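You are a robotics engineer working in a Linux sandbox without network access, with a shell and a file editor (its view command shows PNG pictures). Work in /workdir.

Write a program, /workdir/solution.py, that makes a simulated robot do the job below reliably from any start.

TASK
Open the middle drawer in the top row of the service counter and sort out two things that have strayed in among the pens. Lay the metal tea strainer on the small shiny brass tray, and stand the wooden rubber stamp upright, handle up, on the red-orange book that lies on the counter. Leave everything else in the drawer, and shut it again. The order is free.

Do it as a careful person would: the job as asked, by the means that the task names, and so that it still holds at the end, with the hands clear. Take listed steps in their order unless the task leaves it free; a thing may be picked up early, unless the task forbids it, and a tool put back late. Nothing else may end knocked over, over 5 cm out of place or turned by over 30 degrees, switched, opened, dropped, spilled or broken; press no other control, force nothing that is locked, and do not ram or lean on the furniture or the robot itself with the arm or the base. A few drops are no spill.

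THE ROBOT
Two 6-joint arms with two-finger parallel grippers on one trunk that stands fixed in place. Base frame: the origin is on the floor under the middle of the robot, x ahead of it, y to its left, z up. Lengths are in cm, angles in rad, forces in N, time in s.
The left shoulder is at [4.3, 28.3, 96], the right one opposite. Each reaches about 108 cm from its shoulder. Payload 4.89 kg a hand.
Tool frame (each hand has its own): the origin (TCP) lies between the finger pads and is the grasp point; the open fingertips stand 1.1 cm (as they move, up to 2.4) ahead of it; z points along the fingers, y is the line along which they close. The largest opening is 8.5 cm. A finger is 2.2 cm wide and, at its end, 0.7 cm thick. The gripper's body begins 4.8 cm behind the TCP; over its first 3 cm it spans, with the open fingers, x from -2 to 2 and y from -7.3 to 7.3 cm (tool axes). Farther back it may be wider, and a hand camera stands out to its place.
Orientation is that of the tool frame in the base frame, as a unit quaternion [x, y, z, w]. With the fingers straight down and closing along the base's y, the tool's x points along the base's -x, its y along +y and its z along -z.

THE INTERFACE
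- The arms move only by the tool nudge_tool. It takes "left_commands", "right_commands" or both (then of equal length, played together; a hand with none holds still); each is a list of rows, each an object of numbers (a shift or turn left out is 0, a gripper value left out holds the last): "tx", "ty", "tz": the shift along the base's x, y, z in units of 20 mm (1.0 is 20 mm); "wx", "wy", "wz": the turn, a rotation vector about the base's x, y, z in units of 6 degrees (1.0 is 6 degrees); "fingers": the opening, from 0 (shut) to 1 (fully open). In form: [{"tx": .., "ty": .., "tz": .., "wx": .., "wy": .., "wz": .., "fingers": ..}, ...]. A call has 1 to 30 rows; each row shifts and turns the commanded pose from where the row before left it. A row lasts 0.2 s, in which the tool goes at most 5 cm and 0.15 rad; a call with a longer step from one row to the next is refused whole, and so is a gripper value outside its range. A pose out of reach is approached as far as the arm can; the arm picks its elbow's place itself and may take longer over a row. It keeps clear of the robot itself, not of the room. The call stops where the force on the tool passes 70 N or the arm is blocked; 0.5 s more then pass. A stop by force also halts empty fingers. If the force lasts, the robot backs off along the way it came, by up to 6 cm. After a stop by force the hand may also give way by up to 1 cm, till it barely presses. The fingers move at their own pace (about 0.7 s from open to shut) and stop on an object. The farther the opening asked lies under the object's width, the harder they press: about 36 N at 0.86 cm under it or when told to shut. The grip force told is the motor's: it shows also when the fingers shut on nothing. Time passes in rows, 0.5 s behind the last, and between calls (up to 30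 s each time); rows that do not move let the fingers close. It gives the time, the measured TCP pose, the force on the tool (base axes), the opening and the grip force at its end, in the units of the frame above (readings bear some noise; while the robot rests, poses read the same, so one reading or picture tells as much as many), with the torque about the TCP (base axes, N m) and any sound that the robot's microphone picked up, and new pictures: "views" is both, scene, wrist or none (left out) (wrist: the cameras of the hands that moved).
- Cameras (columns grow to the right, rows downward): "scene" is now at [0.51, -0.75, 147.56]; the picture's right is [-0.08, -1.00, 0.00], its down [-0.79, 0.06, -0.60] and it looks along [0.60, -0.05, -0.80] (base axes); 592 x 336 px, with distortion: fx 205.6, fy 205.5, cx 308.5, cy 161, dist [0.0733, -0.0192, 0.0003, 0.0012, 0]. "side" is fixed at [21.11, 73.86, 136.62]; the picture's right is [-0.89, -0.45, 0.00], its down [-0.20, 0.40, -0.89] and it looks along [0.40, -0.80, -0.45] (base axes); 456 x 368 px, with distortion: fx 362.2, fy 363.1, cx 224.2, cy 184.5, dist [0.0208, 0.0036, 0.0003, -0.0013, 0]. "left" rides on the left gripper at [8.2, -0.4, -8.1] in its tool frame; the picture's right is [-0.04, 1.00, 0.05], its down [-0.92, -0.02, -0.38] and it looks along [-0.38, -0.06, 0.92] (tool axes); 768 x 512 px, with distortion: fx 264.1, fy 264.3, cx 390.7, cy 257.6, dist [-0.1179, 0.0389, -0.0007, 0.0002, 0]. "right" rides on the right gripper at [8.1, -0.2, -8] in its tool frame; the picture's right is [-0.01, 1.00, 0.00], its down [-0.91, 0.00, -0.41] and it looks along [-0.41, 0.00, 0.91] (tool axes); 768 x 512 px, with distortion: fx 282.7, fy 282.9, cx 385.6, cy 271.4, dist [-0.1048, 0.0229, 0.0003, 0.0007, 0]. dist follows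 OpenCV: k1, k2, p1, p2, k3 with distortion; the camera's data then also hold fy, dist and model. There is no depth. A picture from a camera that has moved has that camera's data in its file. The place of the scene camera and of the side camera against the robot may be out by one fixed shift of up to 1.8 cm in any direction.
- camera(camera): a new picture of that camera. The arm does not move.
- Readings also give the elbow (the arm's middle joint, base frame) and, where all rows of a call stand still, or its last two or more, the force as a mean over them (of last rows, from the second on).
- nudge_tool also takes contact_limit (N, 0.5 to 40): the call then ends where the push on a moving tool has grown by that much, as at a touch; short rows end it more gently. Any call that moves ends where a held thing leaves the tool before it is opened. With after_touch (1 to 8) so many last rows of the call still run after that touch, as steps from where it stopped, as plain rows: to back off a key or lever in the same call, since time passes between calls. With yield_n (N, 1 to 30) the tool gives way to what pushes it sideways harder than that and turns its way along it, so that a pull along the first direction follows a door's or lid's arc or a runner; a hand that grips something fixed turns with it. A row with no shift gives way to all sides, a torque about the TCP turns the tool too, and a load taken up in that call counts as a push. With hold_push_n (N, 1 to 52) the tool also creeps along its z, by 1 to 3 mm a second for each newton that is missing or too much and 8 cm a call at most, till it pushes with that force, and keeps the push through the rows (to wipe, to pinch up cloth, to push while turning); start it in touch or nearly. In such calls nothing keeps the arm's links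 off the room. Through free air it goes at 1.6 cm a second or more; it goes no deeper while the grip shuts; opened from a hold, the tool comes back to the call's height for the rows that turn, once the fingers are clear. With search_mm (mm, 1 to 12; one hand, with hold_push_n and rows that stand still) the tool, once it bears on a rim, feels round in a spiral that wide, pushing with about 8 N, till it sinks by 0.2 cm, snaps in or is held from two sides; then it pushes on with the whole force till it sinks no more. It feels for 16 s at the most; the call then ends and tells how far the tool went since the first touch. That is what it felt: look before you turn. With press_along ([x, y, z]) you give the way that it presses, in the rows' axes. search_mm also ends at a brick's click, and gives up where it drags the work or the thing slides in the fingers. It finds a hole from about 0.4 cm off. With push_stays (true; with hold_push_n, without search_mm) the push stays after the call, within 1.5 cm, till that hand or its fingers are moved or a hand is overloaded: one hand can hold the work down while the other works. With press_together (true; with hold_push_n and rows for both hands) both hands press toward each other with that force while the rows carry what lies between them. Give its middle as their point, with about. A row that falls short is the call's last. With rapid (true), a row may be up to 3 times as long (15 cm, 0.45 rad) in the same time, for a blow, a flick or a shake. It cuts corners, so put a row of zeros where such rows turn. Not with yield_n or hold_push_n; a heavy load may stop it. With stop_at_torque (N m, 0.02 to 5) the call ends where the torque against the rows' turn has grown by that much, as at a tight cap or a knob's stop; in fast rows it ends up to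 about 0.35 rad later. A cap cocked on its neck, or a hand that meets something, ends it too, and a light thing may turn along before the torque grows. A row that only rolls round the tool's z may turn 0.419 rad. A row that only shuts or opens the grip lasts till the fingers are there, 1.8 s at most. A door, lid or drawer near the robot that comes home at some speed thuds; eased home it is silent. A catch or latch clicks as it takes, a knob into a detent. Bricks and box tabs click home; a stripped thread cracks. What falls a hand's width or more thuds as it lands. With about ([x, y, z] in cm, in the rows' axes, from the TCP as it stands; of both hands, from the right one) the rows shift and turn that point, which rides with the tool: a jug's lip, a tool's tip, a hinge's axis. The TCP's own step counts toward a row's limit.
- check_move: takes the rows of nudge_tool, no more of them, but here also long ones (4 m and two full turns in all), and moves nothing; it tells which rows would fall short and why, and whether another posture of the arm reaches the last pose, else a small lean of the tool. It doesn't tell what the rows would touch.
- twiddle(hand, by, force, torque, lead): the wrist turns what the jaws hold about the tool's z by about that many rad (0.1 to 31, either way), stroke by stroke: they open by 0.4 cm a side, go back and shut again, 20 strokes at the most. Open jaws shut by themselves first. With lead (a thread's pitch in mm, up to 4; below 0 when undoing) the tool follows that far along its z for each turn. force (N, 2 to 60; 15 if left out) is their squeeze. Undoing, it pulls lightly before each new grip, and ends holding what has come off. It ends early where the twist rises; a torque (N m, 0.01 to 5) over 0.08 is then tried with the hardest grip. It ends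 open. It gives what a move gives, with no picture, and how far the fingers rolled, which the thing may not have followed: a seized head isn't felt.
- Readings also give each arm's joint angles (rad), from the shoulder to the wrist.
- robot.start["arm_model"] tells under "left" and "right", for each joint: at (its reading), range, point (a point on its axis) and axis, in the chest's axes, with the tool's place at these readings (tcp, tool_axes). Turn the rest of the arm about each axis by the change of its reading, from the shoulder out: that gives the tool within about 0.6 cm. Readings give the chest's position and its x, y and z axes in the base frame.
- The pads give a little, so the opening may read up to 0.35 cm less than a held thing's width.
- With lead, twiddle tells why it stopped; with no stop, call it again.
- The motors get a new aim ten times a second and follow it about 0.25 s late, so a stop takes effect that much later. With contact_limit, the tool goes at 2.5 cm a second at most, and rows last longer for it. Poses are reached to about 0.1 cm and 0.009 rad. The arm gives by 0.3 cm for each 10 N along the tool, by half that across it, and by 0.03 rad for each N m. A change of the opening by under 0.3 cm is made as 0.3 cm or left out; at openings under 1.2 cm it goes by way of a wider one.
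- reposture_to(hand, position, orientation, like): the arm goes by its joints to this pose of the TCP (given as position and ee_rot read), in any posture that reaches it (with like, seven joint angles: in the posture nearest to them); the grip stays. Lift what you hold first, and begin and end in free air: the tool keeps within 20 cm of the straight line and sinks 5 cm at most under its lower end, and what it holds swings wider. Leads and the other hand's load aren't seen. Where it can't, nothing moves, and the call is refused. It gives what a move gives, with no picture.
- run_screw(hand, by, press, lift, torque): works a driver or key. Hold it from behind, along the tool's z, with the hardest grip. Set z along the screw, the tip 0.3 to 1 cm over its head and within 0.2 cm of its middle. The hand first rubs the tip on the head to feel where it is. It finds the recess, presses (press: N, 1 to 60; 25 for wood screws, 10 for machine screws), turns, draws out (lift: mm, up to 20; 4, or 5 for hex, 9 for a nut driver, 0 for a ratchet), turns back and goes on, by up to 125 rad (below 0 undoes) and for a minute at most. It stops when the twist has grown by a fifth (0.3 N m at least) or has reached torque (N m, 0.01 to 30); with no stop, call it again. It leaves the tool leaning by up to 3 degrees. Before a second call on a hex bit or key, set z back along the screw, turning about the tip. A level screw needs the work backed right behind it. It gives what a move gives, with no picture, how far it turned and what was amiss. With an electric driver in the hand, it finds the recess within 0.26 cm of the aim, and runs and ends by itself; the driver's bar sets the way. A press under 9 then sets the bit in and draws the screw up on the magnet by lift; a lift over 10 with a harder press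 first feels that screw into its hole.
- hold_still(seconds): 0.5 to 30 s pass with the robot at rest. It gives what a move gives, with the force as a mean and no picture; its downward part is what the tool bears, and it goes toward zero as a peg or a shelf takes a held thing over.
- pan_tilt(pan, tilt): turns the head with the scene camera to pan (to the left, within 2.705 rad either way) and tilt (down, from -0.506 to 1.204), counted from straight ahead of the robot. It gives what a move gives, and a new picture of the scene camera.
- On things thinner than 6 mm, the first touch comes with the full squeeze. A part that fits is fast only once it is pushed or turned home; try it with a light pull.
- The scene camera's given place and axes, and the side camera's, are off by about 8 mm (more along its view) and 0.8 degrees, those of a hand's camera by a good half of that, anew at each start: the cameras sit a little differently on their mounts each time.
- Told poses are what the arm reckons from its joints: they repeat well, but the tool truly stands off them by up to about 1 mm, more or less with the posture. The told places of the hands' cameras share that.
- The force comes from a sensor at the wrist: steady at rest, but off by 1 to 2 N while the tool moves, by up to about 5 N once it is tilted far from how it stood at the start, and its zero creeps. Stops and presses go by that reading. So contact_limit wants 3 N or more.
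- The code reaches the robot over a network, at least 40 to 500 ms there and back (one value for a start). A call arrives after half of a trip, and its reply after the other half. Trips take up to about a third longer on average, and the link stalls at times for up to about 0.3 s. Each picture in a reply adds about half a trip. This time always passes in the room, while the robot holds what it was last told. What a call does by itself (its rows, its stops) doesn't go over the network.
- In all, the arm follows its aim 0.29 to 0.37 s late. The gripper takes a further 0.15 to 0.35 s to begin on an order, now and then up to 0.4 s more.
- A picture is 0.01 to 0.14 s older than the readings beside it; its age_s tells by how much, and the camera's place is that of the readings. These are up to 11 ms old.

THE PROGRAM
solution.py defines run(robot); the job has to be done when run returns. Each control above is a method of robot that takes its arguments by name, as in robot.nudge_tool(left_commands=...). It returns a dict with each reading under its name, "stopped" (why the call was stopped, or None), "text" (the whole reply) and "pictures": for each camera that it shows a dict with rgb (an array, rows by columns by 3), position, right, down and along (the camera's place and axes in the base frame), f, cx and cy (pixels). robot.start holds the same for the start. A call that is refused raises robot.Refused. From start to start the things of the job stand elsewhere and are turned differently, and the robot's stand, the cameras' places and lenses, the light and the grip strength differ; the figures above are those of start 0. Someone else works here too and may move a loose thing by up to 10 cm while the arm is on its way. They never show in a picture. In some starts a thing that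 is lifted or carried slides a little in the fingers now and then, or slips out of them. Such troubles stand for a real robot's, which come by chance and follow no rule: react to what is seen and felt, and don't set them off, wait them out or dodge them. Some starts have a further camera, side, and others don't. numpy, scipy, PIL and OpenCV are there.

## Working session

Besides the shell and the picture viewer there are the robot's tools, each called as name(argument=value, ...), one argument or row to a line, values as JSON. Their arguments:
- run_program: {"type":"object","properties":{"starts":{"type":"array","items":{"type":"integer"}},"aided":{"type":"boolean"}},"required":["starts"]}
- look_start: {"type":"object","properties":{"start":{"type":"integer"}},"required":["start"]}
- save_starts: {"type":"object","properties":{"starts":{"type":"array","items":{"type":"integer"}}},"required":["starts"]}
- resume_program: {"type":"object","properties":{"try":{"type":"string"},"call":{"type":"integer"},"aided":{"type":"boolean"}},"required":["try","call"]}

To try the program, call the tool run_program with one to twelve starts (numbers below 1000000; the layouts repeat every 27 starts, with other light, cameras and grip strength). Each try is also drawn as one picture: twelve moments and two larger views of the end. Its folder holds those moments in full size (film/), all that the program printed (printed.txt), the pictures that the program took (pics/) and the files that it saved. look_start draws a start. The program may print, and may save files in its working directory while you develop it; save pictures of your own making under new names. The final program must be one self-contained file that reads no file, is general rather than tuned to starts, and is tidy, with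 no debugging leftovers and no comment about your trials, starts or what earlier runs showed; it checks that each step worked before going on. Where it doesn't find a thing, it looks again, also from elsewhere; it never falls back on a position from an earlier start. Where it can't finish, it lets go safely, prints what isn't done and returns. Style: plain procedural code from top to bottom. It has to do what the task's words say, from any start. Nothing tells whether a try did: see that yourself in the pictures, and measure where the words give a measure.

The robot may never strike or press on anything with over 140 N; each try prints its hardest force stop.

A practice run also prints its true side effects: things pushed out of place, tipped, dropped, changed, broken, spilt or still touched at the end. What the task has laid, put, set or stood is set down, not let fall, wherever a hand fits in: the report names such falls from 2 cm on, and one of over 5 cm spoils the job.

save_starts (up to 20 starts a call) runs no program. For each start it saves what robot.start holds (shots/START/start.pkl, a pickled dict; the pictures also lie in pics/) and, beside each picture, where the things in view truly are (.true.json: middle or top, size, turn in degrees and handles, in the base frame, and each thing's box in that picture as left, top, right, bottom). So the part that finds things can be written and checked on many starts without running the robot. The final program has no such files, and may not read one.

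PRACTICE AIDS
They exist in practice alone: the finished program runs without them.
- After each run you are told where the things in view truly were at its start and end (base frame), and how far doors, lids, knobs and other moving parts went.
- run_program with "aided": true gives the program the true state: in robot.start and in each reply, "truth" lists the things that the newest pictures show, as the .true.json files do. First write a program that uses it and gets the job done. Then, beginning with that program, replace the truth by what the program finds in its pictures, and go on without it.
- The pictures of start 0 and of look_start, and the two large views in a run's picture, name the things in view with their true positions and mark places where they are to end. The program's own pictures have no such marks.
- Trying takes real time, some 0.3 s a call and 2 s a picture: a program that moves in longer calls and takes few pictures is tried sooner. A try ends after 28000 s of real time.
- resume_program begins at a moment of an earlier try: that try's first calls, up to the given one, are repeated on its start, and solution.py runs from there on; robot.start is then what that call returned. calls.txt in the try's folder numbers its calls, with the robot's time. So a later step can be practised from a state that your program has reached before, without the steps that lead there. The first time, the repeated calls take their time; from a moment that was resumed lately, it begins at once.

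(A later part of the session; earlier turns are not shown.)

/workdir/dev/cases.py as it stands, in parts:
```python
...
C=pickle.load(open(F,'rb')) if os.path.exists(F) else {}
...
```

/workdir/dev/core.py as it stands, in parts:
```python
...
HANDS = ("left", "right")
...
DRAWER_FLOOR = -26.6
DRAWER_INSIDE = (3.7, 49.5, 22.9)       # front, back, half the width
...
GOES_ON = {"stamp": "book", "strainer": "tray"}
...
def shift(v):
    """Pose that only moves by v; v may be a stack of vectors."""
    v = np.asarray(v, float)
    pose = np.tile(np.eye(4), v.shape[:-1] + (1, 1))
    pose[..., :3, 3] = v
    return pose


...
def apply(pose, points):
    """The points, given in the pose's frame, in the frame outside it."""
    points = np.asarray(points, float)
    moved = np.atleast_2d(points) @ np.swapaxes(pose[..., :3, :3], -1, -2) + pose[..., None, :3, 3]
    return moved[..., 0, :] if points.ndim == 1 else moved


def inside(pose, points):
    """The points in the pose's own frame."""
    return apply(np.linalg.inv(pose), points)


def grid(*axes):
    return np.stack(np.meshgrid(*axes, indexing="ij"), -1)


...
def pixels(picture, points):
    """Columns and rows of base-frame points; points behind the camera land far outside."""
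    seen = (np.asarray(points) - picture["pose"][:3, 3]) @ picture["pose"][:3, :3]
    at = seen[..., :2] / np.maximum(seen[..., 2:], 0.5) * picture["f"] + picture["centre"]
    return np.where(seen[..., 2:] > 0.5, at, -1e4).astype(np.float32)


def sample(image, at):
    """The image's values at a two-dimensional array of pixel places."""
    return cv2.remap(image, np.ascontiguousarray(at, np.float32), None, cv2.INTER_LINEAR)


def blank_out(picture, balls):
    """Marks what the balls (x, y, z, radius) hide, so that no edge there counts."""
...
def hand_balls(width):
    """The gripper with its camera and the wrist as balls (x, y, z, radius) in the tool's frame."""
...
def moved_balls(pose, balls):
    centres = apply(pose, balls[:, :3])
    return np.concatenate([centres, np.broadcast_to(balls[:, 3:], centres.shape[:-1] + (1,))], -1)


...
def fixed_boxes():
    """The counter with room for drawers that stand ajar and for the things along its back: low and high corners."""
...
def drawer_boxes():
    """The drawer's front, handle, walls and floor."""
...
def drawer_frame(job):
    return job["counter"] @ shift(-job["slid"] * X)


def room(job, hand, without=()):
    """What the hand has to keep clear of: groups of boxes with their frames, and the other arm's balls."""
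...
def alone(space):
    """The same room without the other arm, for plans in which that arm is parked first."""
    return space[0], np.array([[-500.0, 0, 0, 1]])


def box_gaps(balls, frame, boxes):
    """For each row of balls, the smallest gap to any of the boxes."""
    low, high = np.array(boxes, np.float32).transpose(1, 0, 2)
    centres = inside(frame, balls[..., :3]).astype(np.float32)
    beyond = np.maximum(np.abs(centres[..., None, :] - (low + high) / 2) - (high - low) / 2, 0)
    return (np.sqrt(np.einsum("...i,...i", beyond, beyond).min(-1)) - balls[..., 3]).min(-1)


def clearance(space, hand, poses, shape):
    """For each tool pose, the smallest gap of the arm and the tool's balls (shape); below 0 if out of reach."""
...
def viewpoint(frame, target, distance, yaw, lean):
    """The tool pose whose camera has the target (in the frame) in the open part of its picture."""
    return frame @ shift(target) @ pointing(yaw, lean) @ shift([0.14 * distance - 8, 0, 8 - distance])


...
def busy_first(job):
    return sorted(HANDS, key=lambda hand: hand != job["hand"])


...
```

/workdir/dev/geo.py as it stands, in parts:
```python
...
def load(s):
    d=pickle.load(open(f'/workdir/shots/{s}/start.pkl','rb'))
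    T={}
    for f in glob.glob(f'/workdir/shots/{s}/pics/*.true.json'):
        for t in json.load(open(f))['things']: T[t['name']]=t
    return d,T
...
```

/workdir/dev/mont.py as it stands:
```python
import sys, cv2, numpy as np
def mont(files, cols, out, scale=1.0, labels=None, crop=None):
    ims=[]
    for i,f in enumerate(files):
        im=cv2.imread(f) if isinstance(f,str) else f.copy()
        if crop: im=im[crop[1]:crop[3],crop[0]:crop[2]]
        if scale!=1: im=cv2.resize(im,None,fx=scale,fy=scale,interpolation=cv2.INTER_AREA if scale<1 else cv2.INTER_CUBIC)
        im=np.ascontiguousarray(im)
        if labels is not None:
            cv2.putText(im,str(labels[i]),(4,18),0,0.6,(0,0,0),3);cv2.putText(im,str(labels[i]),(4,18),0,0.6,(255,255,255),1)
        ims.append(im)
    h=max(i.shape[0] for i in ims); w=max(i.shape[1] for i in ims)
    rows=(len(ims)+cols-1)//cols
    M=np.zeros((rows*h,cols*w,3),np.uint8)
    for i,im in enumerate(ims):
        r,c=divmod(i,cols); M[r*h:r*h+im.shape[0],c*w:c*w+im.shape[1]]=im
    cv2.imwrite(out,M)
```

View /workdir/dev/m0.png

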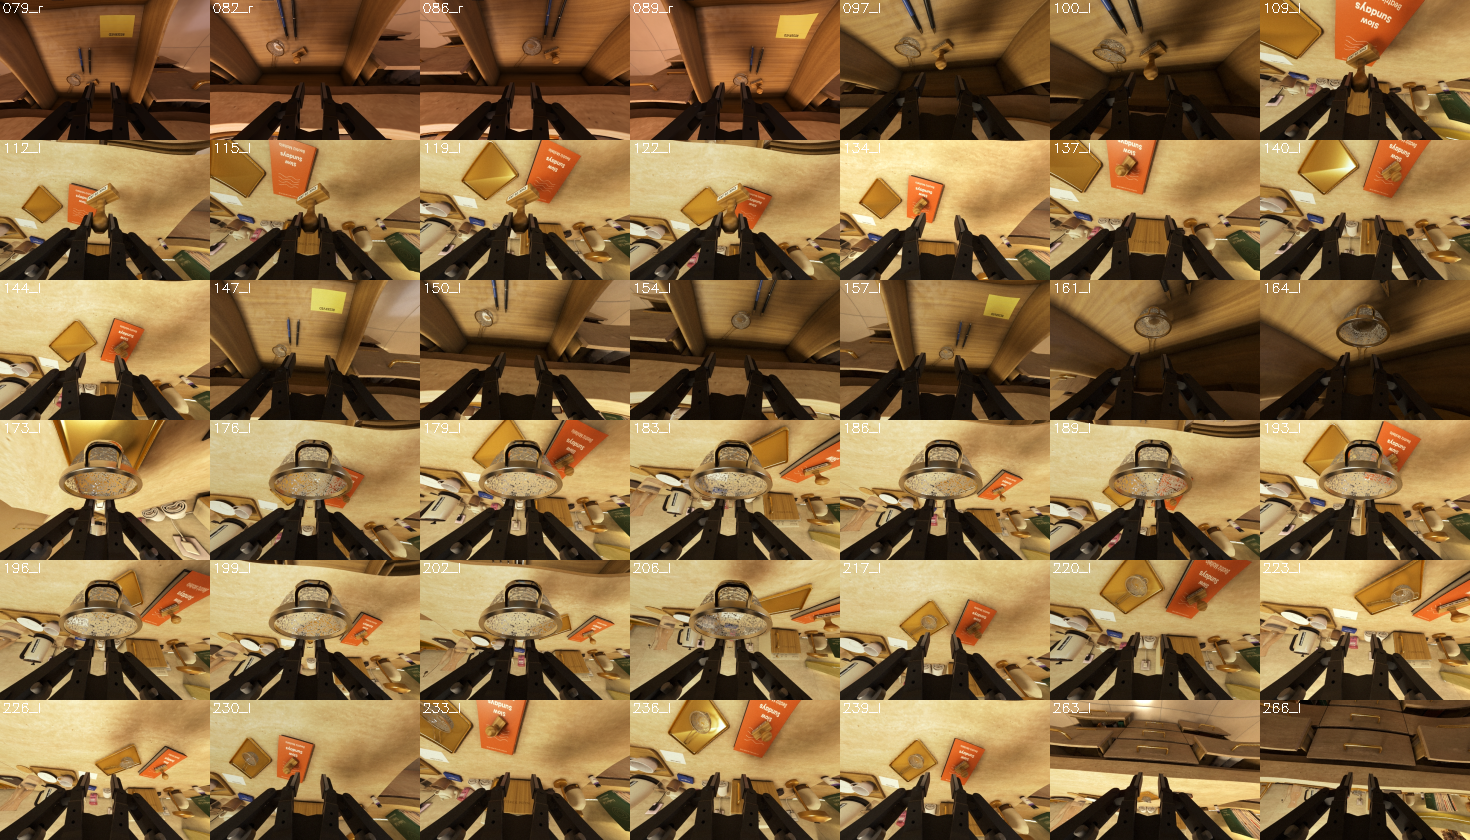

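run_program(
  starts=[132,133,134,5021,17342,40417,88123,123457,250006,471930,702518,999331],
)

```text
start 132: the program ran to its end; ended at 312 s after 185 calls; force stops 0; side effects: none; picture: runs/017_start132/film.png
truly, at the start (base frame, cm): middle top drawer middle [85.6, -4.2, 63.0], slid to 0.0 (shut 0.0, open 40.0); book middle [91.7, 14.7, 87.0], turned -94.0 degrees; brass tray top [97.8, -14.2, 86.3], turned 97.0 degrees; cover of slow sundays middle [91.7, 14.5, 88.3], turned to -0.0 degrees (shut 0.0, open 178.0); cap middle [68.2, 29.7, 67.0], turned -88.0 degrees
truly, at the end (base frame, cm): middle top drawer middle [85.6, -4.2, 63.0], slid to 0.02 (shut 0.0, open 40.0); rubber stamp middle [91.8, 14.7, 92.4], turned 9.0 degrees; book middle [91.7, 14.7, 87.0], turned -84.0 degrees; tea strainer middle [97.7, -14.0, 88.6], turned -82.0 degrees; brass tray top [97.8, -14.2, 86.3], turned 97.0 degrees
truly, parts that move: middle top drawer slides from 0 (shut) to 400 (open) mm: 0 at the start, 0 to 394.1 on the way, 0.2 at the end; cover of slow sundays turns from 0 (shut) to 178 (open) degrees: -0 at the start, -0 to -0 on the way, -0 at the end; towel warmer switch turns from 0 (shut) to 44 (open) degrees: 0 at the start, 0 to 0 on the way, 0 at the end; middle second drawer slides from 0 (shut) to 400 (open) mm: 35.2 at the start, 35.2 to 35.2 on the way, 35.2 at the end; left top drawer slides from 0 (shut) to 400 (open) mm: 71.9 at the start, 71.9 to 71.9 on the way, 71.9 at the end; towel warmer door turns from 0 (shut) to 110 (open) degrees: 0 at the start, 0 to 0 on the way, 0 at the end; ink pad lid turns from 0 (shut) to 120 (open) degrees: -0 at the start, -0 to -0 on the way, -0 at the end; right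 top drawer slides from 0 (shut) to 400 (open) mm: 43.1 at the start, 43.1 to 43.1 on the way, 43.1 at the end
All done.

start 133: the program ran to its end; ended at 336 s after 187 calls; force stops 0; side effects: none; picture: runs/017_start133/film.png
truly, at the start (base frame, cm): middle top drawer middle [82.3, -10.4, 62.8], slid to 0.0 (shut 0.0, open 40.0); book middle [91.1, 5.5, 86.8], turned -99.0 degrees; brass tray top [88.7, -24.9, 86.0], turned -84.0 degrees; brass tray middle [88.7, -24.9, 86.3], turned -84.0 degrees
truly, at the end (base frame, cm): middle top drawer middle [82.3, -10.4, 62.8], slid to 0.0 (shut 0.0, open 40.0); rubber stamp middle [91.3, 5.6, 92.1], turned 24.0 degrees; book middle [91.1, 5.5, 86.8], turned -78.0 degrees; tea strainer middle [88.8, -25.9, 88.4], turned 98.0 degrees; brass tray top [88.7, -24.9, 86.0], turned -84.0 degrees
truly, parts that move: middle top drawer slides from 0 (shut) to 400 (open) mm: 0 at the start, 0 to 392.3 on the way, 0 at the end; cover of slow sundays turns from 0 (shut) to 178 (open) degrees: -0 at the start, -0 to -0 on the way, -0 at the end; lamp button slides from 0 (shut) to 2 (open) mm: -0 at the start, -0 to -0 on the way, -0 at the end; middle second drawer slides from 0 (shut) to 400 (open) mm: 0 at the start, 0 to 0 on the way, 0 at the end; towel warmer door turns from 0 (shut) to 110 (open) degrees: 0 at the start, 0 to 0 on the way, 0 at the end; ink pad lid turns from 0 (shut) to 120 (open) degrees: -0 at the start, -0 to -0 on the way, -0 at the end; left top drawer slides from 0 (shut) to 400 (open) mm: 49.7 at the start, 49.7 to 49.7 on the way, 49.7 at the end
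The strainer slipped out of the fingers.
All done.

start 134: the program ran to its end; ended at 312 s after 185 calls; force stops 0; side effects: none; picture: runs/017_start134/film.png
truly, at the start (base frame, cm): middle top drawer middle [81.6, 3.9, 61.5], slid to 6.96 (shut 0.0, open 40.0); book middle [93.1, 23.6, 85.5], turned -100.0 degrees; tea strainer middle [73.1, -10.9, 60.2], turned 92.0 degrees; brass tray top [92.7, -14.3, 84.8], turned 116.0 degrees; cover of slow sundays middle [93.1, 23.5, 86.8], turned to -0.0 degrees (shut 0.0, open 178.0)
truly, at the end (base frame, cm): middle top drawer middle [88.5, 4.6, 61.5], slid to 0.0 (shut 0.0, open 40.0); rubber stamp middle [93.2, 23.6, 90.9], turned 35.0 degrees; book middle [93.1, 23.6, 85.5], turned -89.0 degrees; tea strainer middle [92.8, -14.4, 87.2], turned -64.0 degrees; brass tray top [92.7, -14.3, 84.8], turned 116.0 degrees
truly, parts that move: middle top drawer slides from 0 (shut) to 400 (open) mm: 69.6 at the start, -0 to 394.1 on the way, 0 at the end; cover of slow sundays turns from 0 (shut) to 178 (open) degrees: -0 at the start, -0 to -0 on the way, -0 at the end; middle second drawer slides from 0 (shut) to 400 (open) mm: 0 at the start, 0 to 0 on the way, 0 at the end; towel warmer door turns from 0 (shut) to 110 (open) degrees: 0 at the start, 0 to 0 on the way, 0 at the end; towel warmer switch turns from 0 (shut) to 44 (open) degrees: 0 at the start, 0 to 0 on the way, 0 at the end; ink pad lid turns from 0 (shut) to 120 (open) degrees: -0 at the start, -0 to -0 on the way, -0 at the end; right top drawer slides from 0 (shut) to 400 (open) mm: 0 at the start, 0 to 0 on the way, 0 at the end; left top drawer slides from 0 (shut) to 400 (open) mm: 0 at the start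, 0 to 0 on the way, 0 at the end
All done.

start 5021: the program ran to its end; ended at 384 s after 186 calls; force stops 0; side effects: none; picture: runs/017_start5021/film.png
truly, at the start (base frame, cm): middle top drawer middle [81.6, 3.9, 61.5], slid to 6.96 (shut 0.0, open 40.0); book middle [93.1, 23.6, 85.5], turned -100.0 degrees; tea strainer middle [73.1, -10.9, 60.2], turned 92.0 degrees; brass tray top [92.7, -14.3, 84.8], turned 116.0 degrees; brass tray middle [92.7, -14.3, 85.1], turned 116.0 degrees; cover of slow sundays middle [93.1, 23.5, 86.8], turned to -0.0 degrees (shut 0.0, open 178.0)
truly, at the end (base frame, cm): middle top drawer middle [88.5, 4.6, 61.5], slid to 0.0 (shut 0.0, open 40.0); rubber stamp middle [93.3, 23.4, 90.9], turned 35.0 degrees; book middle [93.1, 23.6, 85.5], turned -88.0 degrees; tea strainer middle [92.5, -14.4, 87.2], turned -64.0 degrees; brass tray top [92.7, -14.3, 84.8], turned 116.0 degrees
truly, parts that move: middle top drawer slides from 0 (shut) to 400 (open) mm: 69.6 at the start, -0 to 396.8 on the way, 0 at the end; cover of slow sundays turns from 0 (shut) to 178 (open) degrees: -0 at the start, -0 to -0 on the way, -0 at the end; middle second drawer slides from 0 (shut) to 400 (open) mm: 0 at the start, 0 to 0 on the way, 0 at the end; towel warmer door turns from 0 (shut) to 110 (open) degrees: 0 at the start, 0 to 0 on the way, 0 at the end; lamp button slides from 0 (shut) to 2 (open) mm: -0 at the start, -0 to -0 on the way, -0 at the end; towel warmer switch turns from 0 (shut) to 44 (open) degrees: 0 at the start, 0 to 0 on the way, 0 at the end; ink pad lid turns from 0 (shut) to 120 (open) degrees: -0 at the start, -0 to -0 on the way, -0 at the end; right top drawer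 slides from 0 (shut) to 400 (open) mm: 0 at the start, 0 to 0 on the way, 0 at the end
All done.

start 17342: the program ran to its end; ended at 303 s after 192 calls; force stops 0; side effects: none; picture: runs/017_start17342/film.png
truly, at the start (base frame, cm): middle top drawer middle [93.0, -42.1, 61.3], slid to 5.95 (shut 0.0, open 40.0); book middle [108.2, -22.3, 85.3], turned -96.0 degrees; brass tray top [96.2, -79.8, 84.6], turned 152.0 degrees
truly, at the end (base frame, cm): middle top drawer middle [98.9, -42.1, 61.3], slid to 0.0 (shut 0.0, open 40.0); rubber stamp middle [108.3, -22.2, 90.7], turned 145.0 degrees; book middle [108.2, -22.3, 85.3], turned -80.0 degrees; tea strainer middle [96.4, -79.7, 87.0], turned 159.0 degrees; brass tray top [96.2, -79.8, 84.6], turned 152.0 degrees
truly, parts that move: middle top drawer slides from 0 (shut) to 400 (open) mm: 59.5 at the start, -0 to 393.9 on the way, 0 at the end; middle second drawer slides from 0 (shut) to 400 (open) mm: 0 at the start, 0 to 0 on the way, 0 at the end; cover of slow sundays turns from 0 (shut) to 178 (open) degrees: -0 at the start, -0 to -0 on the way, -0 at the end; towel warmer door turns from 0 (shut) to 110 (open) degrees: 0 at the start, 0 to 0 on the way, 0 at the end; towel warmer switch turns from 0 (shut) to 44 (open) degrees: 0 at the start, 0 to 0 on the way, 0 at the end; lamp button slides from 0 (shut) to 2 (open) mm: -0 at the start, -0 to -0 on the way, -0 at the end; right top drawer slides from 0 (shut) to 400 (open) mm: 0 at the start, 0 to 0 on the way, 0 at the end; ink pad lid turns from 0 (shut) to 120 (open) degrees: -0 at the start, -0 to -0 on the way, -0 at the end
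All done.

start 40417: the program ran to its end; ended at 358 s after 189 calls; force stops 0; side effects: none; picture: runs/017_start40417/film.png
truly, at the start (base frame, cm): middle top drawer middle [82.3, -10.4, 62.8], slid to 0.0 (shut 0.0, open 40.0); book middle [91.1, 5.5, 86.8], turned -99.0 degrees; brass tray top [88.7, -24.9, 86.0], turned -84.0 degrees; brass tray middle [88.7, -24.9, 86.3], turned -84.0 degrees
truly, at the end (base frame, cm): middle top drawer middle [82.3, -10.4, 62.8], slid to 0.0 (shut 0.0, open 40.0); rubber stamp middle [91.1, 5.4, 92.1], turned 18.0 degrees; book middle [91.1, 5.5, 86.8], turned -95.0 degrees; tea strainer middle [88.7, -24.9, 88.4], turned 97.0 degrees; brass tray top [88.7, -24.9, 86.0], turned -84.0 degrees
truly, parts that move: middle top drawer slides from 0 (shut) to 400 (open) mm: 0 at the start, 0 to 392.2 on the way, 0 at the end; cover of slow sundays turns from 0 (shut) to 178 (open) degrees: -0 at the start, -0 to -0 on the way, -0 at the end; middle second drawer slides from 0 (shut) to 400 (open) mm: 0 at the start, 0 to 0 on the way, 0 at the end; towel warmer door turns from 0 (shut) to 110 (open) degrees: 0 at the start, 0 to 0 on the way, 0 at the end; lamp button slides from 0 (shut) to 2 (open) mm: -0 at the start, -0 to -0 on the way, -0 at the end; towel warmer switch turns from 0 (shut) to 44 (open) degrees: 0 at the start, 0 to 0 on the way, 0 at the end; ink pad lid turns from 0 (shut) to 120 (open) degrees: -0 at the start, -0 to -0 on the way, -0 at the end; left top drawer slides from 0 (shut) to 400 (open) mm: 49.7 at the start, 49.7 to 49.7 on the way, 49.7 at the end
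All done.

start 88123: the program ran to its end; ended at 290 s after 183 calls; force stops 0; side effects: none; picture: runs/017_start88123/film.png
truly, at the start (base frame, cm): middle top drawer middle [84.6, -5.9, 63.0], slid to 4.14 (shut 0.0, open 40.0); book middle [97.0, 11.0, 87.0], turned -93.0 degrees; brass tray top [87.5, -37.6, 86.2], turned 117.0 degrees
truly, at the end (base frame, cm): middle top drawer middle [88.8, -5.8, 63.0], slid to 0.0 (shut 0.0, open 40.0); rubber stamp middle [96.8, 10.9, 92.3], turned -167.0 degrees; book middle [97.0, 11.0, 87.0], turned -101.0 degrees; tea strainer middle [87.6, -38.0, 88.6], turned 117.0 degrees; brass tray top [87.6, -37.6, 86.2], turned 117.0 degrees
truly, parts that move: middle top drawer slides from 0 (shut) to 400 (open) mm: 41.4 at the start, -0 to 394.6 on the way, 0 at the end; cover of slow sundays turns from 0 (shut) to 178 (open) degrees: -0 at the start, -0 to -0 on the way, -0 at the end; middle second drawer slides from 0 (shut) to 400 (open) mm: 48.7 at the start, 48.7 to 48.7 on the way, 48.7 at the end; towel warmer door turns from 0 (shut) to 110 (open) degrees: 0 at the start, 0 to 0 on the way, 0 at the end; towel warmer switch turns from 0 (shut) to 44 (open) degrees: 0 at the start, 0 to 0 on the way, 0 at the end; right top drawer slides from 0 (shut) to 400 (open) mm: 0 at the start, 0 to 0 on the way, 0 at the end
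All done.

start 123457: the program ran to its end; ended at 340 s after 188 calls; force stops 0; side effects: none; picture: runs/017_start123457/film.png
truly, at the start (base frame, cm): middle top drawer middle [83.8, 2.2, 62.6], slid to 0.0 (shut 0.0, open 40.0); book middle [87.9, 23.1, 86.6], turned -88.0 degrees; brass tray top [76.9, -22.7, 85.8], turned -25.0 degrees; brass tray middle [76.9, -22.7, 86.1], turned -25.0 degrees; cover of slow sundays middle [87.9, 22.9, 87.9], turned to -0.0 degrees (shut 0.0, open 178.0)
truly, at the end (base frame, cm): middle top drawer middle [83.8, 2.2, 62.6], slid to 0.0 (shut 0.0, open 40.0); rubber stamp middle [88.0, 22.8, 91.9], turned -178.0 degrees; book middle [87.9, 23.1, 86.6], turned -83.0 degrees; tea strainer middle [77.3, -22.8, 88.2], turned 155.0 degrees; brass tray top [76.9, -22.7, 85.8], turned -25.0 degrees
truly, parts that move: middle top drawer slides from 0 (shut) to 400 (open) mm: 0 at the start, 0 to 391.5 on the way, 0 at the end; cover of slow sundays turns from 0 (shut) to 178 (open) degrees: -0 at the start, -0 to -0 on the way, -0 at the end; towel warmer door turns from 0 (shut) to 110 (open) degrees: 0 at the start, 0 to 0 on the way, 0 at the end; middle second drawer slides from 0 (shut) to 400 (open) mm: 0 at the start, 0 to 0 on the way, 0 at the end; right top drawer slides from 0 (shut) to 400 (open) mm: 0 at the start, 0 to 0 on the way, 0 at the end; towel warmer switch turns from 0 (shut) to 44 (open) degrees: 0 at the start, 0 to 0 on the way, 0 at the end
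All done.

start 250006: the program ran to its end; ended at 287 s after 184 calls; force stops 0; side effects: none; picture: runs/017_start250006/film.png
truly, at the start (base frame, cm): middle top drawer middle [83.8, 2.2, 62.6], slid to 0.0 (shut 0.0, open 40.0); book middle [87.9, 23.1, 86.6], turned -88.0 degrees; brass tray top [76.9, -22.7, 85.8], turned -25.0 degrees; brass tray middle [76.9, -22.7, 86.1], turned -25.0 degrees; cover of slow sundays middle [87.9, 22.9, 87.9], turned to -0.0 degrees (shut 0.0, open 178.0)
truly, at the end (base frame, cm): middle top drawer middle [83.8, 2.2, 62.6], slid to 0.01 (shut 0.0, open 40.0); rubber stamp middle [88.0, 23.1, 91.9], turned -178.0 degrees; book middle [87.9, 23.1, 86.6], turned -82.0 degrees; tea strainer middle [77.3, -22.5, 88.2], turned 153.0 degrees; brass tray top [76.9, -22.7, 85.8], turned -25.0 degrees
truly, parts that move: middle top drawer slides from 0 (shut) to 400 (open) mm: 0 at the start, 0 to 391.9 on the way, 0.1 at the end; cover of slow sundays turns from 0 (shut) to 178 (open) degrees: -0 at the start, -0 to -0 on the way, -0 at the end; towel warmer door turns from 0 (shut) to 110 (open) degrees: 0 at the start, 0 to 0 on the way, 0 at the end; middle second drawer slides from 0 (shut) to 400 (open) mm: 0 at the start, 0 to 0 on the way, 0 at the end; right top drawer slides from 0 (shut) to 400 (open) mm: 0 at the start, 0 to 0 on the way, 0 at the end; towel warmer switch turns from 0 (shut) to 44 (open) degrees: 0 at the start, 0 to 0 on the way, 0 at the end
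All done.

start 471930: the program ran to its end; ended at 301 s after 185 calls; force stops 0; side effects: none; picture: runs/017_start471930/film.png
truly, at the start (base frame, cm): middle top drawer middle [85.6, -4.2, 63.0], slid to 0.0 (shut 0.0, open 40.0); book middle [91.7, 14.7, 87.0], turned -94.0 degrees; brass tray top [97.8, -14.2, 86.3], turned 97.0 degrees
truly, at the end (base frame, cm): middle top drawer middle [85.6, -4.2, 63.0], slid to 0.0 (shut 0.0, open 40.0); rubber stamp middle [91.6, 14.6, 92.4], turned 86.0 degrees; book middle [91.7, 14.7, 87.0], turned -97.0 degrees; tea strainer middle [97.6, -14.3, 88.6], turned 107.0 degrees; brass tray top [97.8, -14.2, 86.3], turned 97.0 degrees
truly, parts that move: middle top drawer slides from 0 (shut) to 400 (open) mm: 0 at the start, 0 to 392.7 on the way, 0 at the end; cover of slow sundays turns from 0 (shut) to 178 (open) degrees: -0 at the start, -0 to -0 on the way, -0 at the end; middle second drawer slides from 0 (shut) to 400 (open) mm: 35.2 at the start, 35.2 to 35.2 on the way, 35.2 at the end; left top drawer slides from 0 (shut) to 400 (open) mm: 71.9 at the start, 71.9 to 71.9 on the way, 71.9 at the end; towel warmer door turns from 0 (shut) to 110 (open) degrees: 0 at the start, 0 to 0 on the way, 0 at the end; towel warmer switch turns from 0 (shut) to 44 (open) degrees: 0 at the start, 0 to 0 on the way, 0 at the end; ink pad lid turns from 0 (shut) to 120 (open) degrees: -0 at the start, -0 to -0 on the way, -0 at the end; right top drawer slides from 0 (shut) to 400 (open) mm: 43.1 at the start, 43.1 to 43.1 on the way, 43.1 at the end
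All done.

start 702518: the program ran to its end; ended at 430 s after 277 calls; force stops 0; side effects: none; picture: runs/017_start702518/film.png
truly, at the start (base frame, cm): middle top drawer middle [77.4, -4.9, 61.8], slid to 7.16 (shut 0.0, open 40.0); rubber stamp middle [66.8, -0.5, 62.0], turned 23.0 degrees; book middle [91.2, 13.7, 85.8], turned -103.0 degrees; tea strainer middle [84.4, -16.3, 60.4], turned 8.0 degrees; brass tray top [81.3, -11.4, 85.1], turned 156.0 degrees; brass tray middle [81.3, -11.4, 85.4], turned 156.0 degrees
truly, at the end (base frame, cm): middle top drawer middle [84.5, -4.9, 61.8], slid to 0.0 (shut 0.0, open 40.0); rubber stamp middle [91.4, 13.8, 91.2], turned 137.0 degrees; book middle [91.2, 13.7, 85.8], turned -85.0 degrees; tea strainer middle [81.5, -11.3, 87.4], turned -23.0 degrees; brass tray top [81.3, -11.4, 85.1], turned 156.0 degrees
truly, parts that move: middle top drawer slides from 0 (shut) to 400 (open) mm: 71.6 at the start, -0 to 395.8 on the way, 0 at the end; cover of slow sundays turns from 0 (shut) to 178 (open) degrees: -0 at the start, -0 to -0 on the way, -0 at the end; middle second drawer slides from 0 (shut) to 400 (open) mm: 59.5 at the start, 59.5 to 59.5 on the way, 59.5 at the end; towel warmer switch turns from 0 (shut) to 44 (open) degrees: 0 at the start, 0 to 0 on the way, 0 at the end; towel warmer door turns from 0 (shut) to 110 (open) degrees: 0 at the start, 0 to 0 on the way, 0 at the end; ink pad lid turns from 0 (shut) to 120 (open) degrees: -0 at the start, -0 to -0 on the way, -0 at the end; lamp button slides from 0 (shut) to 2 (open) mm: -0 at the start, -0 to -0 on the way, -0 at the end; right top drawer slides from 0 (shut) to 400 (open) mm: 0 at the start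, 0 to 0 on the way, 0 at the end
All done.

start 999331: the program ran to its end; ended at 307 s after 183 calls; force stops 0; side effects: none; picture: runs/017_start999331/film.png
truly, at the start (base frame, cm): middle top drawer middle [83.7, 1.5, 62.8], slid to 5.42 (shut 0.0, open 40.0); rubber stamp middle [81.8, -4.3, 62.9], turned 1.0 degrees; book middle [96.7, 19.1, 86.8], turned -88.0 degrees; brass tray top [97.8, -1.1, 86.0], turned 162.0 degrees
truly, at the end (base frame, cm): middle top drawer middle [89.1, 1.8, 62.8], slid to 0.0 (shut 0.0, open 40.0); rubber stamp middle [96.8, 19.1, 92.1], turned 17.0 degrees; book middle [96.7, 19.1, 86.8], turned -80.0 degrees; tea strainer middle [98.1, -1.2, 88.4], turned -18.0 degrees; brass tray top [97.8, -1.1, 86.0], turned 162.0 degrees
truly, parts that move: middle top drawer slides from 0 (shut) to 400 (open) mm: 54.2 at the start, -0 to 394 on the way, 0 at the end; cover of slow sundays turns from 0 (shut) to 178 (open) degrees: -0 at the start, -0 to -0 on the way, -0 at the end; lamp button slides from 0 (shut) to 2 (open) mm: -0 at the start, -0 to -0 on the way, -0 at the end; middle second drawer slides from 0 (shut) to 400 (open) mm: 0 at the start, 0 to 0 on the way, 0 at the end; towel warmer door turns from 0 (shut) to 110 (open) degrees: 0 at the start, 0 to 0 on the way, 0 at the end; towel warmer switch turns from 0 (shut) to 44 (open) degrees: 0 at the start, 0 to 0 on the way, 0 at the end; ink pad lid turns from 0 (shut) to 120 (open) degrees: -0 at the start, -0 to -0 on the way, -0 at the end; left top drawer slides from 0 (shut) to 400 (open) mm: 0 at the start, 0 to 0 on the way, 0 at the end
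All done.
```

```bash
cd /workdir && cat > dev/allpics.py <<'E'
import cv2,glob,numpy as np,os,sys
t=[]
for spec in sys.argv[2:]:
    d,a,b=spec.split(':')
    for f in sorted(glob.glob('runs/%s/pics/*_left.png'%d)+glob.glob('runs/%s/pics/*_right.png'%d)):
        if int(a)<=int(os.path.basename(f)[:3])<=int(b):
            im=cv2.resize(cv2.imread(f),(198,132),interpolation=cv2.INTER_AREA); cv2.putText(im,d[9:]+' '+os.path.basename(f)[:5],(2,12),0,0.45,(255,255,255),1); t.append(im)
while len(t)%8: t.append(0*t[0])
cv2.imwrite(sys.argv[1],np.vstack([np.hstack(t[i:i+8]) for i in range(0,len(t),8)]))
E
python3 dev/allpics.py dev/m0.png 017_start702518:50:400; python3 dev/allpics.py dev/m1.png 017_start133:115:200 016_start129:115:220
```

```text
(no output)
```

View /workdir/dev/m0.png

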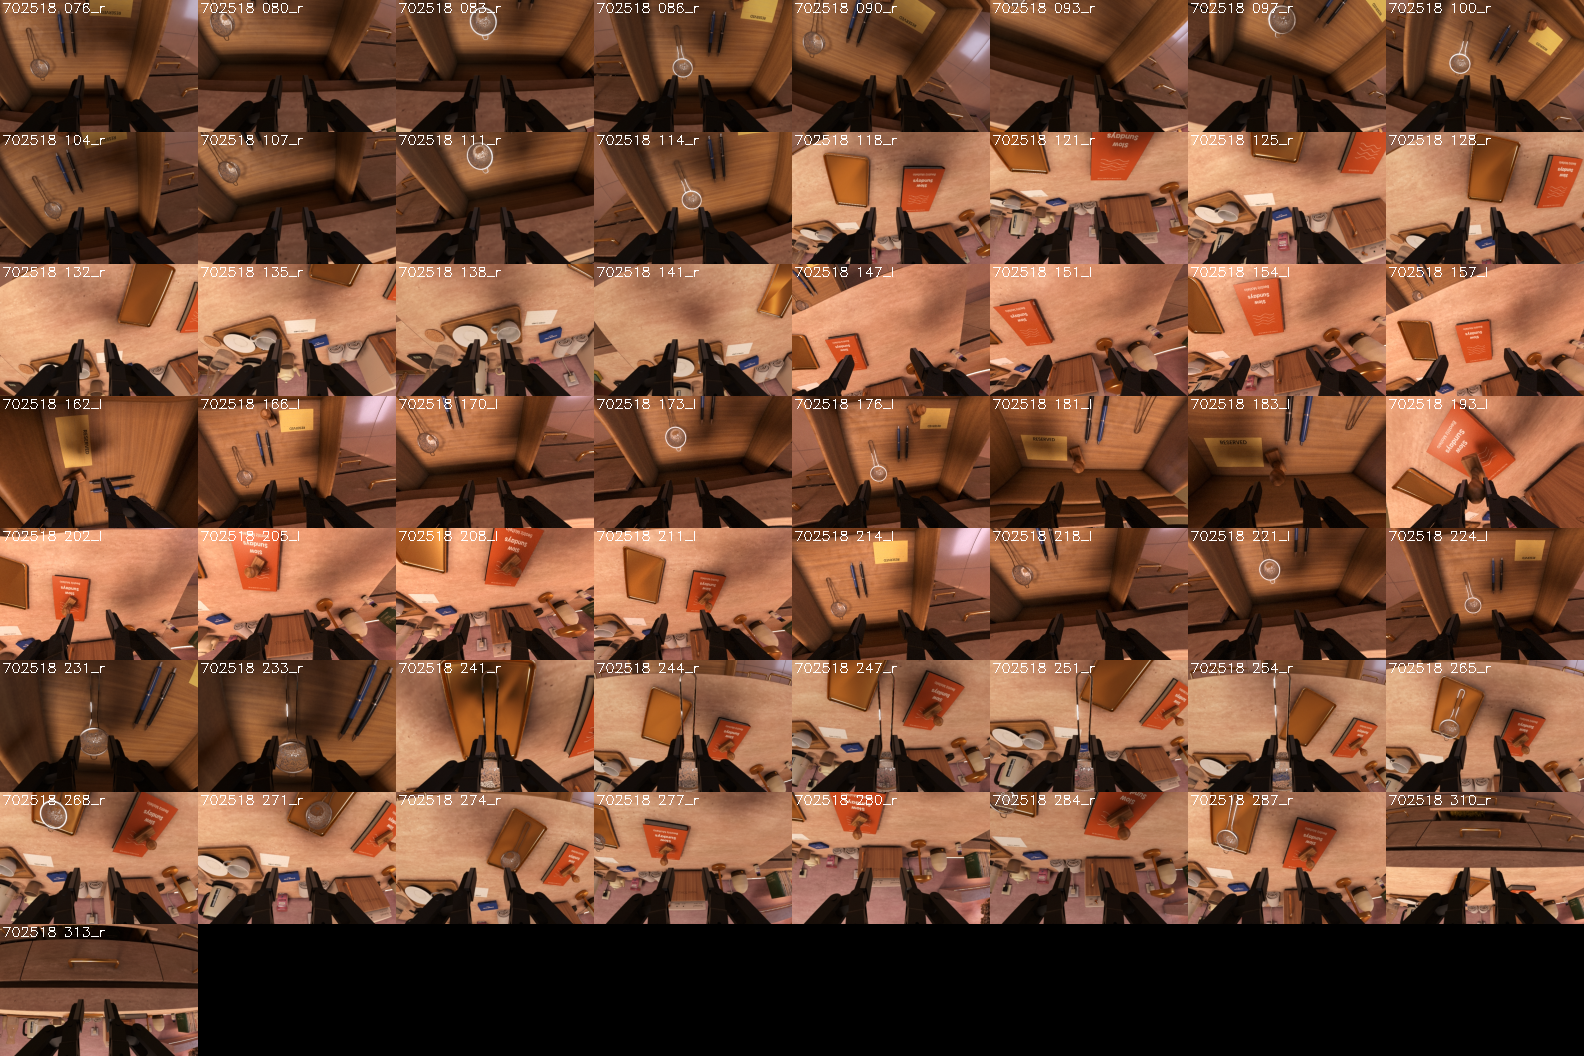

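View /workdir/dev/m1.png

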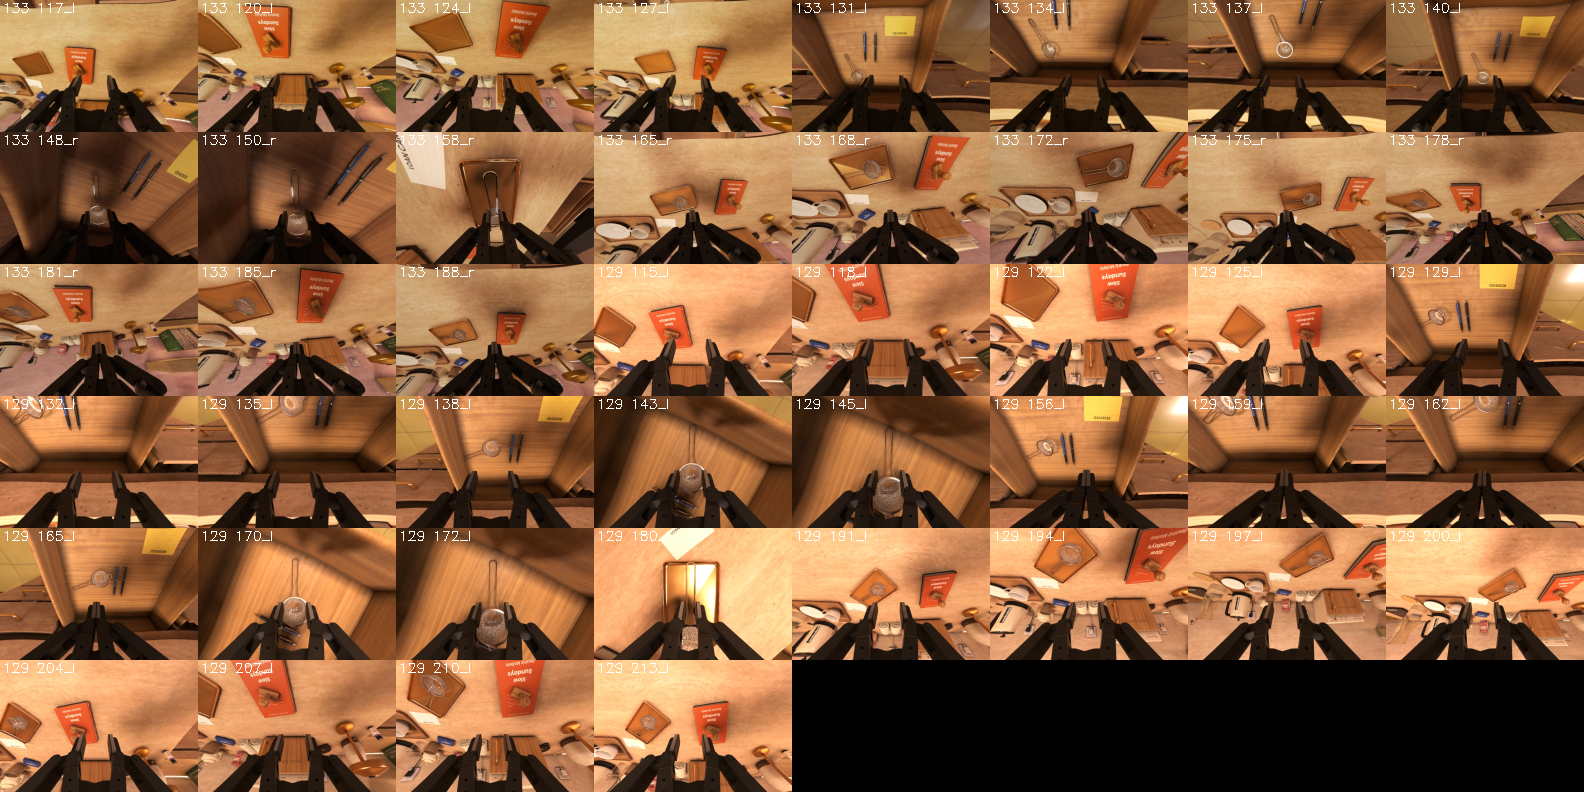

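```bash
cd /workdir && cat dev/cases.py; python3 - <<'E'
import glob,json,numpy as np
R=[]
for f in glob.glob('runs/01[1-7]*/pics/000_left.json')+glob.glob('runs/01[1-7]*/pics/000_right.json')+glob.glob('shots/*/pics/000_right.json')+glob.glob('shots/*/pics/000_left.json'):
    j=json.load(open(f)); tilt=np.degrees(np.arctan2(j['along'][0],-j['along'][2]))
    R.append((j['f'],j['cy'],tilt,j['dist'][0],tilt-np.degrees(np.arctan(j['cy']/j['f']))))
    if '702518' in f: print(f,np.round(R[-1],2))
R=np.array(R); print(len(R)); print(np.percentile(R,[0,5,50,95,100],axis=0).round(2))
for n in ('076','080','083','086'):
    j=json.load(open('runs/017_start702518/pics/%s_right.json'%n)); print(j['position'],j['along'])
E
```

```text
from logs import *
import os
F='/workdir/dev/cases.pkl'
C=pickle.load(open(F,'rb')) if os.path.exists(F) else {}
if __name__=='__main__':
    for d in all_runs(*sys.argv[1:]):
        s=int(d.split('start')[-1])%27
        if s in C: continue
        r=Run(d); T=[k[2] for k in r.kept if k[0] in('inside','find stamp','find strainer')][0]
        back=shift((T['middle top drawer']['now']-39.2)*r.C[:3,0])
        C[s]=dict(counter=r.C,slid=39.2,hand='right',now={k:v for k,v in r.start.items() if k not in('pictures','truth')},things={n:(back if n in GOES_ON else np.eye(4))@true_pose(T,n) for n in BOXES})
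    pickle.dump(C,open(F,'wb')); print(sorted(C))
runs/017_start702518/pics/000_left.json [ 2.844e+02  2.541e+02  2.145e+01 -1.200e-01 -2.033e+01]
runs/017_start702518/pics/000_right.json [ 3.508e+02  2.582e+02  3.047e+01 -1.100e-01 -5.880e+00]
226
[[ 2.3780e+02  2.4060e+02  2.0370e+01 -1.5000e-01 -2.5900e+01]
 [ 2.4635e+02  2.4510e+02  2.0780e+01 -1.5000e-01 -2.2620e+01]
 [ 2.7505e+02  2.5670e+02  2.6350e+01 -1.1000e-01 -1.6670e+01]
 [ 3.2628e+02  2.6912e+02  3.0160e+01 -7.0000e-02 -1.0650e+01]
 [ 4.0950e+02  2.7140e+02  3.0470e+01 -7.0000e-02 -5.8800e+00]]
[38.67, 4.37, 88.84] [0.53, 0.0574, -0.846]
[47.32, 4.25, 86.36] [0.7244, 0.0601, -0.6868]
[47.27, -13.82, 86.38] [0.7246, 0.0603, -0.6866]
[38.51, -13.64, 88.68] [0.539, 0.0591, -0.8403]
```

```bash
cd /workdir/dev && cat logs.py | head -60; cat > t30.py <<'E'
from cases import *
import collections
def fake(job,hand,goal,f,tilt,width):
    t=np.radians(tilt); M=shift([8.1,0,-8.05]); M[:3,:3]=np.transpose([[0,1,0],[-np.cos(t),0,-np.sin(t)],[-np.sin(t),0,np.cos(t)]])
    P=goal@M; k=4; hw,hh=int(384*1.09/k),int(256*1.05/k)
    p=dict(pose=P,f=f/k,centre=np.array([hw,hh],float),free=np.ones((2*hh,2*hw),np.uint8),edges=np.zeros((2*hh,2*hw,2),np.float32))
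    blank_out(p,moved_balls(goal,hand_balls(width))); return p
def fake_look(job,hands,viewpoints,load=None):
    for hand,goal in itertools.product(hands,viewpoints):
        if clearance(alone(room(job,hand)),hand,goal[None],hand_balls(2.8))[0]>2:
            job['hand']=hand; return [(hand,goal)]
    return []
core.look=fake_look
xs,ys=np.arange(7,47,4.),np.arange(-18,19,6.)
def cover(job,views,f,tilt):
    pts=apply(drawer_frame(job),(grid(xs,ys,[DRAWER_FLOOR])+np.array([[2,0,1],[-2,0,1],[0,2,1],[0,-2,1],[0,0,6]])).reshape(-1,5,3)); n=0
    for h,g in views:
        p=fake(job,h,g,f,tilt,2.8); v=sample(p['free'],pixels(p,pts))>0
        line=pts.reshape(-1,1,3)+np.linspace(0.08,1,40)[:,None]*(p['pose'][:3,3]-pts.reshape(-1,1,3)); b=np.concatenate([line,0*line[...,:1]],-1)
        v&=((box_gaps(b,drawer_frame(job),drawer_boxes())>0)&(box_gaps(b,job['counter'],fixed_boxes()[:2])>0)).reshape(v.shape)
        n=n+v.mean(1)
    return n.reshape(len(xs),len(ys))
def report(tag,fn):
    V=[]
    for s,j in sorted(C.items()):
        for hand in HANDS:
            job=dict(j,things={},hand=hand); V.append((job,fn(job,np.array([np.mean(DRAWER_INSIDE[:2])-job['slid'],0,DRAWER_FLOOR]))))
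    print(tag,'views',collections.Counter(len(v) for _,v in V))
    for f,tilt in ((250,21),(275,26),(350,30),(410,30)):
        N=np.array([cover(j,v,f,tilt) for j,v in V])
        print('  f',f,'mean',N.mean((0,2)).round(1),'%<1.5',(100*(N<1.5).mean((0,2))).round().astype(int))
def variant(spec,askew=0,dx=0):
    def fn(job,centre):
        out=[]
        for x,y,lean in spec:
            out+=fake_look(job,busy_first(job),[viewpoint(job['counter'],centre+(x+dx,y,0),31+more,askew,lean+extra) for extra in (0,10,-10,20,-20,30) for more in (0,8)])
        return out
    return fn
if __name__=='__main__':
    print(xs); 
    for n in GOES_ON: print(n,np.sort([inside(drawer_frame(j),j['things'][n][:3,3])[0] for j in C.values()]).round().astype(int))
    S=lambda a,b,la,lb,y=9:((a,y,la),(b,y,lb),(b,-y,lb),(a,-y,la))
    report('now',variant(S(-8,8,2,16)))
    report('-13,3',variant(S(-13,3,2,16)))
    report('-14,0 lean -4,6',variant(S(-14,0,-4,6)))
    report('-16,-6 lean -4,0',variant(S(-16,-6,-4,0)))
E
python3 t30.py
```

```text
import sys,pickle; sys.path.insert(0,'/workdir/dev')
import core
from core import *
from mont import mont
core.note=lambda *a:None; core.keep=lambda *a:None
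np.set_printoptions(precision=2,suppress=True,linewidth=200)
def true_counter(D):
    h,c=np.array(D['handles'][0]),np.array(D['centre']); a=unit((c-h)*[1,1,0])
    C=shift(h+a*(D['now']+3.6)+15.7*UP); C[:3,:3]=np.array([a,np.cross(UP,a),UP]).T
    return C
def yaw_of(P): return np.degrees(np.arctan2(P[1,0],P[0,0]))
class Run:
    def __init__(s,d):
        s.d=d; s.start,s.log,s.kept=pickle.load(open((d if '/' in d else '/workdir/runs/'+d)+'/log.pkl','rb'))
        Ds=[t for r in [s.start]+[r for _,_,r in s.log if r] for t in r.get('truth') or [] if t['name']=='middle top drawer']
        if Ds:
            a,b=min(Ds,key=lambda D:D['now']),max(Ds,key=lambda D:D['now'])
            s.C=true_counter(a)
            if b['now']-a['now']>20:
                v=unit((np.array(a['centre'])-b['handles'][0])*[1,1,0]); s.C[:3,:3]=np.array([v,np.cross(UP,v),UP]).T
    def pic(s,i,mounts=None):
        n,kw,r=s.log[i]; name=kw['camera']
        now=[q for m,_,q in s.log[:i] if q and m in('nudge_tool','pan_tilt','hold_still')][-1]
        p=prepare(name,r['pictures'][name],now); p['index']=i; p['truth']={t['name']:t for t in r.get('truth') or []}
        if mounts: p['pose']=p['told']@mounts.get(name,np.eye(4))
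        for h in HANDS: blank_out(p,whole_arm(now,h))
        return p
    def get(s,tag,k=0):
        _,st,T,m,idx=[x for x in s.kept if x[0]==tag][k]
        return st,T,m,[s.pic(i,m) for i in idx]
def draw(p,outline,pose,im=None,col=(0,255,0),S=2):
    if im is None: im=cv2.resize(p['rgb'][...,::-1],None,fx=S,fy=S,interpolation=cv2.INTER_CUBIC)
    at,_,_,sh=project_outline(p,outline,pose[None])
    for q in at[0][sh[0]]:
        if abs(q).max()<5000: cv2.circle(im,tuple(np.round(((q+.5)*S-.5)*4).astype(int).tolist()),4,col,-1,cv2.LINE_AA,2)
    return im
def crop(p,im,point,r,S=2):
    c=((pixels(p,point)+.5)*S).astype(int); c=np.clip(c,0,[im.shape[1],im.shape[0]])
    im=cv2.copyMakeBorder(im,r,r,r,r,cv2.BORDER_CONSTANT); return im[c[1]:c[1]+2*r,c[0]:c[0]+2*r]
def true_pose(T,name):
    t=T[{'stamp':'rubber stamp','strainer':'tea strainer','book':'book','tray':'brass tray'}[name]]
    if name=='tray':
        c=np.array(t['centre'])-.7*UP if 'centre' in t else np.array(t['top'])-.4*UP
        return shift(c)@turn(t['yaw']*UP)
    if name=='book': return shift([*t['centre'][:2],t['foot_top_z'][0]])@turn((t['yaw']+90)*UP)
    if name=='stamp': return shift([*t['centre'][:2],t['foot_top_z'][0]])@turn(t['yaw']*UP)
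    return shift(t['centre'])@turn(t['yaw']*UP)@turn(-13.7*Y)
def all_runs(*pre):
    import glob
    return sorted(sum([glob.glob('/workdir/runs/%s_*'%p) for p in pre],[]),key=lambda d:int(d.split('start')[-1])%27)
[ 7. 11. 15. 19. 23. 27. 31. 35. 39. 43.]
stamp [ 8  9 10 17 17 18 19 23 25 26 27 30 30 31 31 31 31 33 33 34 35 35 36 36 37 37 38]
strainer [ 9 10 13 14 18 19 22 25 25 25 25 26 27 27 29 29 30 31 31 32 33 36 37 37 39 40 42]
now views Counter({4: 54})
  f 250 mean [2.  2.  2.4 4.  4.  4.  4.  3.8 3.5 3.3] %<1.5 [0 0 0 0 0 0 0 0 0 0]
  f 275 mean [2.  2.  2.  2.4 3.9 4.  4.  3.9 3.5 3.2] %<1.5 [0 0 0 0 0 0 0 0 0 0]
  f 350 mean [0.  1.5 1.9 2.  2.  3.5 3.9 3.9 3.5 3.3] %<1.5 [100  28   0   0   0   0   0   0   0   0]
  f 410 mean [0.  0.4 1.8 1.9 1.9 2.6 3.8 3.8 3.5 3.3] %<1.5 [100 100  28   0   0   0   0   0   0   0]
-13,3 views Counter({4: 54})
  f 250 mean [2.  2.4 4.  4.  4.  4.  3.7 3.5 3.2 3.1] %<1.5 [0 0 0 0 0 0 0 0 0 0]
  f 275 mean [2.  2.  2.4 4.  4.  3.9 3.8 3.5 3.2 3. ] %<1.5 [0 0 0 0 0 0 0 0 0 0]
  f 350 mean [1.6 2.  2.  2.4 3.8 4.  3.8 3.5 3.2 3.1] %<1.5 [27  0  0  0  0  0  0  0  0  0]
  f 410 mean [0.4 1.8 1.9 2.  3.3 3.8 3.8 3.5 3.2 3.1] %<1.5 [100  28   0   0   0   0   0   0   0   0]
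-14,0 lean -4,6 views Counter({4: 54})
  f 250 mean [2.4 4.  4.  4.  4.  4.  3.6 3.4 3.2 2.8] %<1.5 [0 0 0 0 0 0 0 0 0 0]
  f 275 mean [2.  2.4 4.  4.  4.  4.  3.6 3.4 3.1 2.8] %<1.5 [0 0 0 0 0 0 0 0 0 0]
  f 350 mean [1.9 2.  2.  3.5 3.9 4.  3.6 3.4 3.1 2.8] %<1.5 [0 0 0 0 0 0 0 0 0 0]
  f 410 mean [1.1 1.9 1.9 2.3 3.8 3.9 3.6 3.4 3.1 2.8] %<1.5 [97 14  0  0  0  0  0  0  0  0]
-16,-6 lean -4,0 views Counter({4: 54})
  f 250 mean [4.  4.  4.  4.  4.  3.8 3.5 3.2 2.6 2.1] %<1.5 [ 0  0  0  0  0  0  0  0 14 14]
  f 275 mean [3.2 4.  4.  4.  4.  3.8 3.5 3.2 2.5 2.2] %<1.5 [ 0  0  0  0  0  0  0  0 14 14]
  f 350 mean [1.9 2.4 3.9 4.  4.  3.8 3.5 3.2 2.5 2.1] %<1.5 [ 0  0  0  0  0  0  0  0 14 14]
  f 410 mean [1.8 1.9 3.4 3.8 3.9 3.8 3.5 3.2 2.6 2.2] %<1.5 [28  0  0  0  0  0  0  0 14 14]
```

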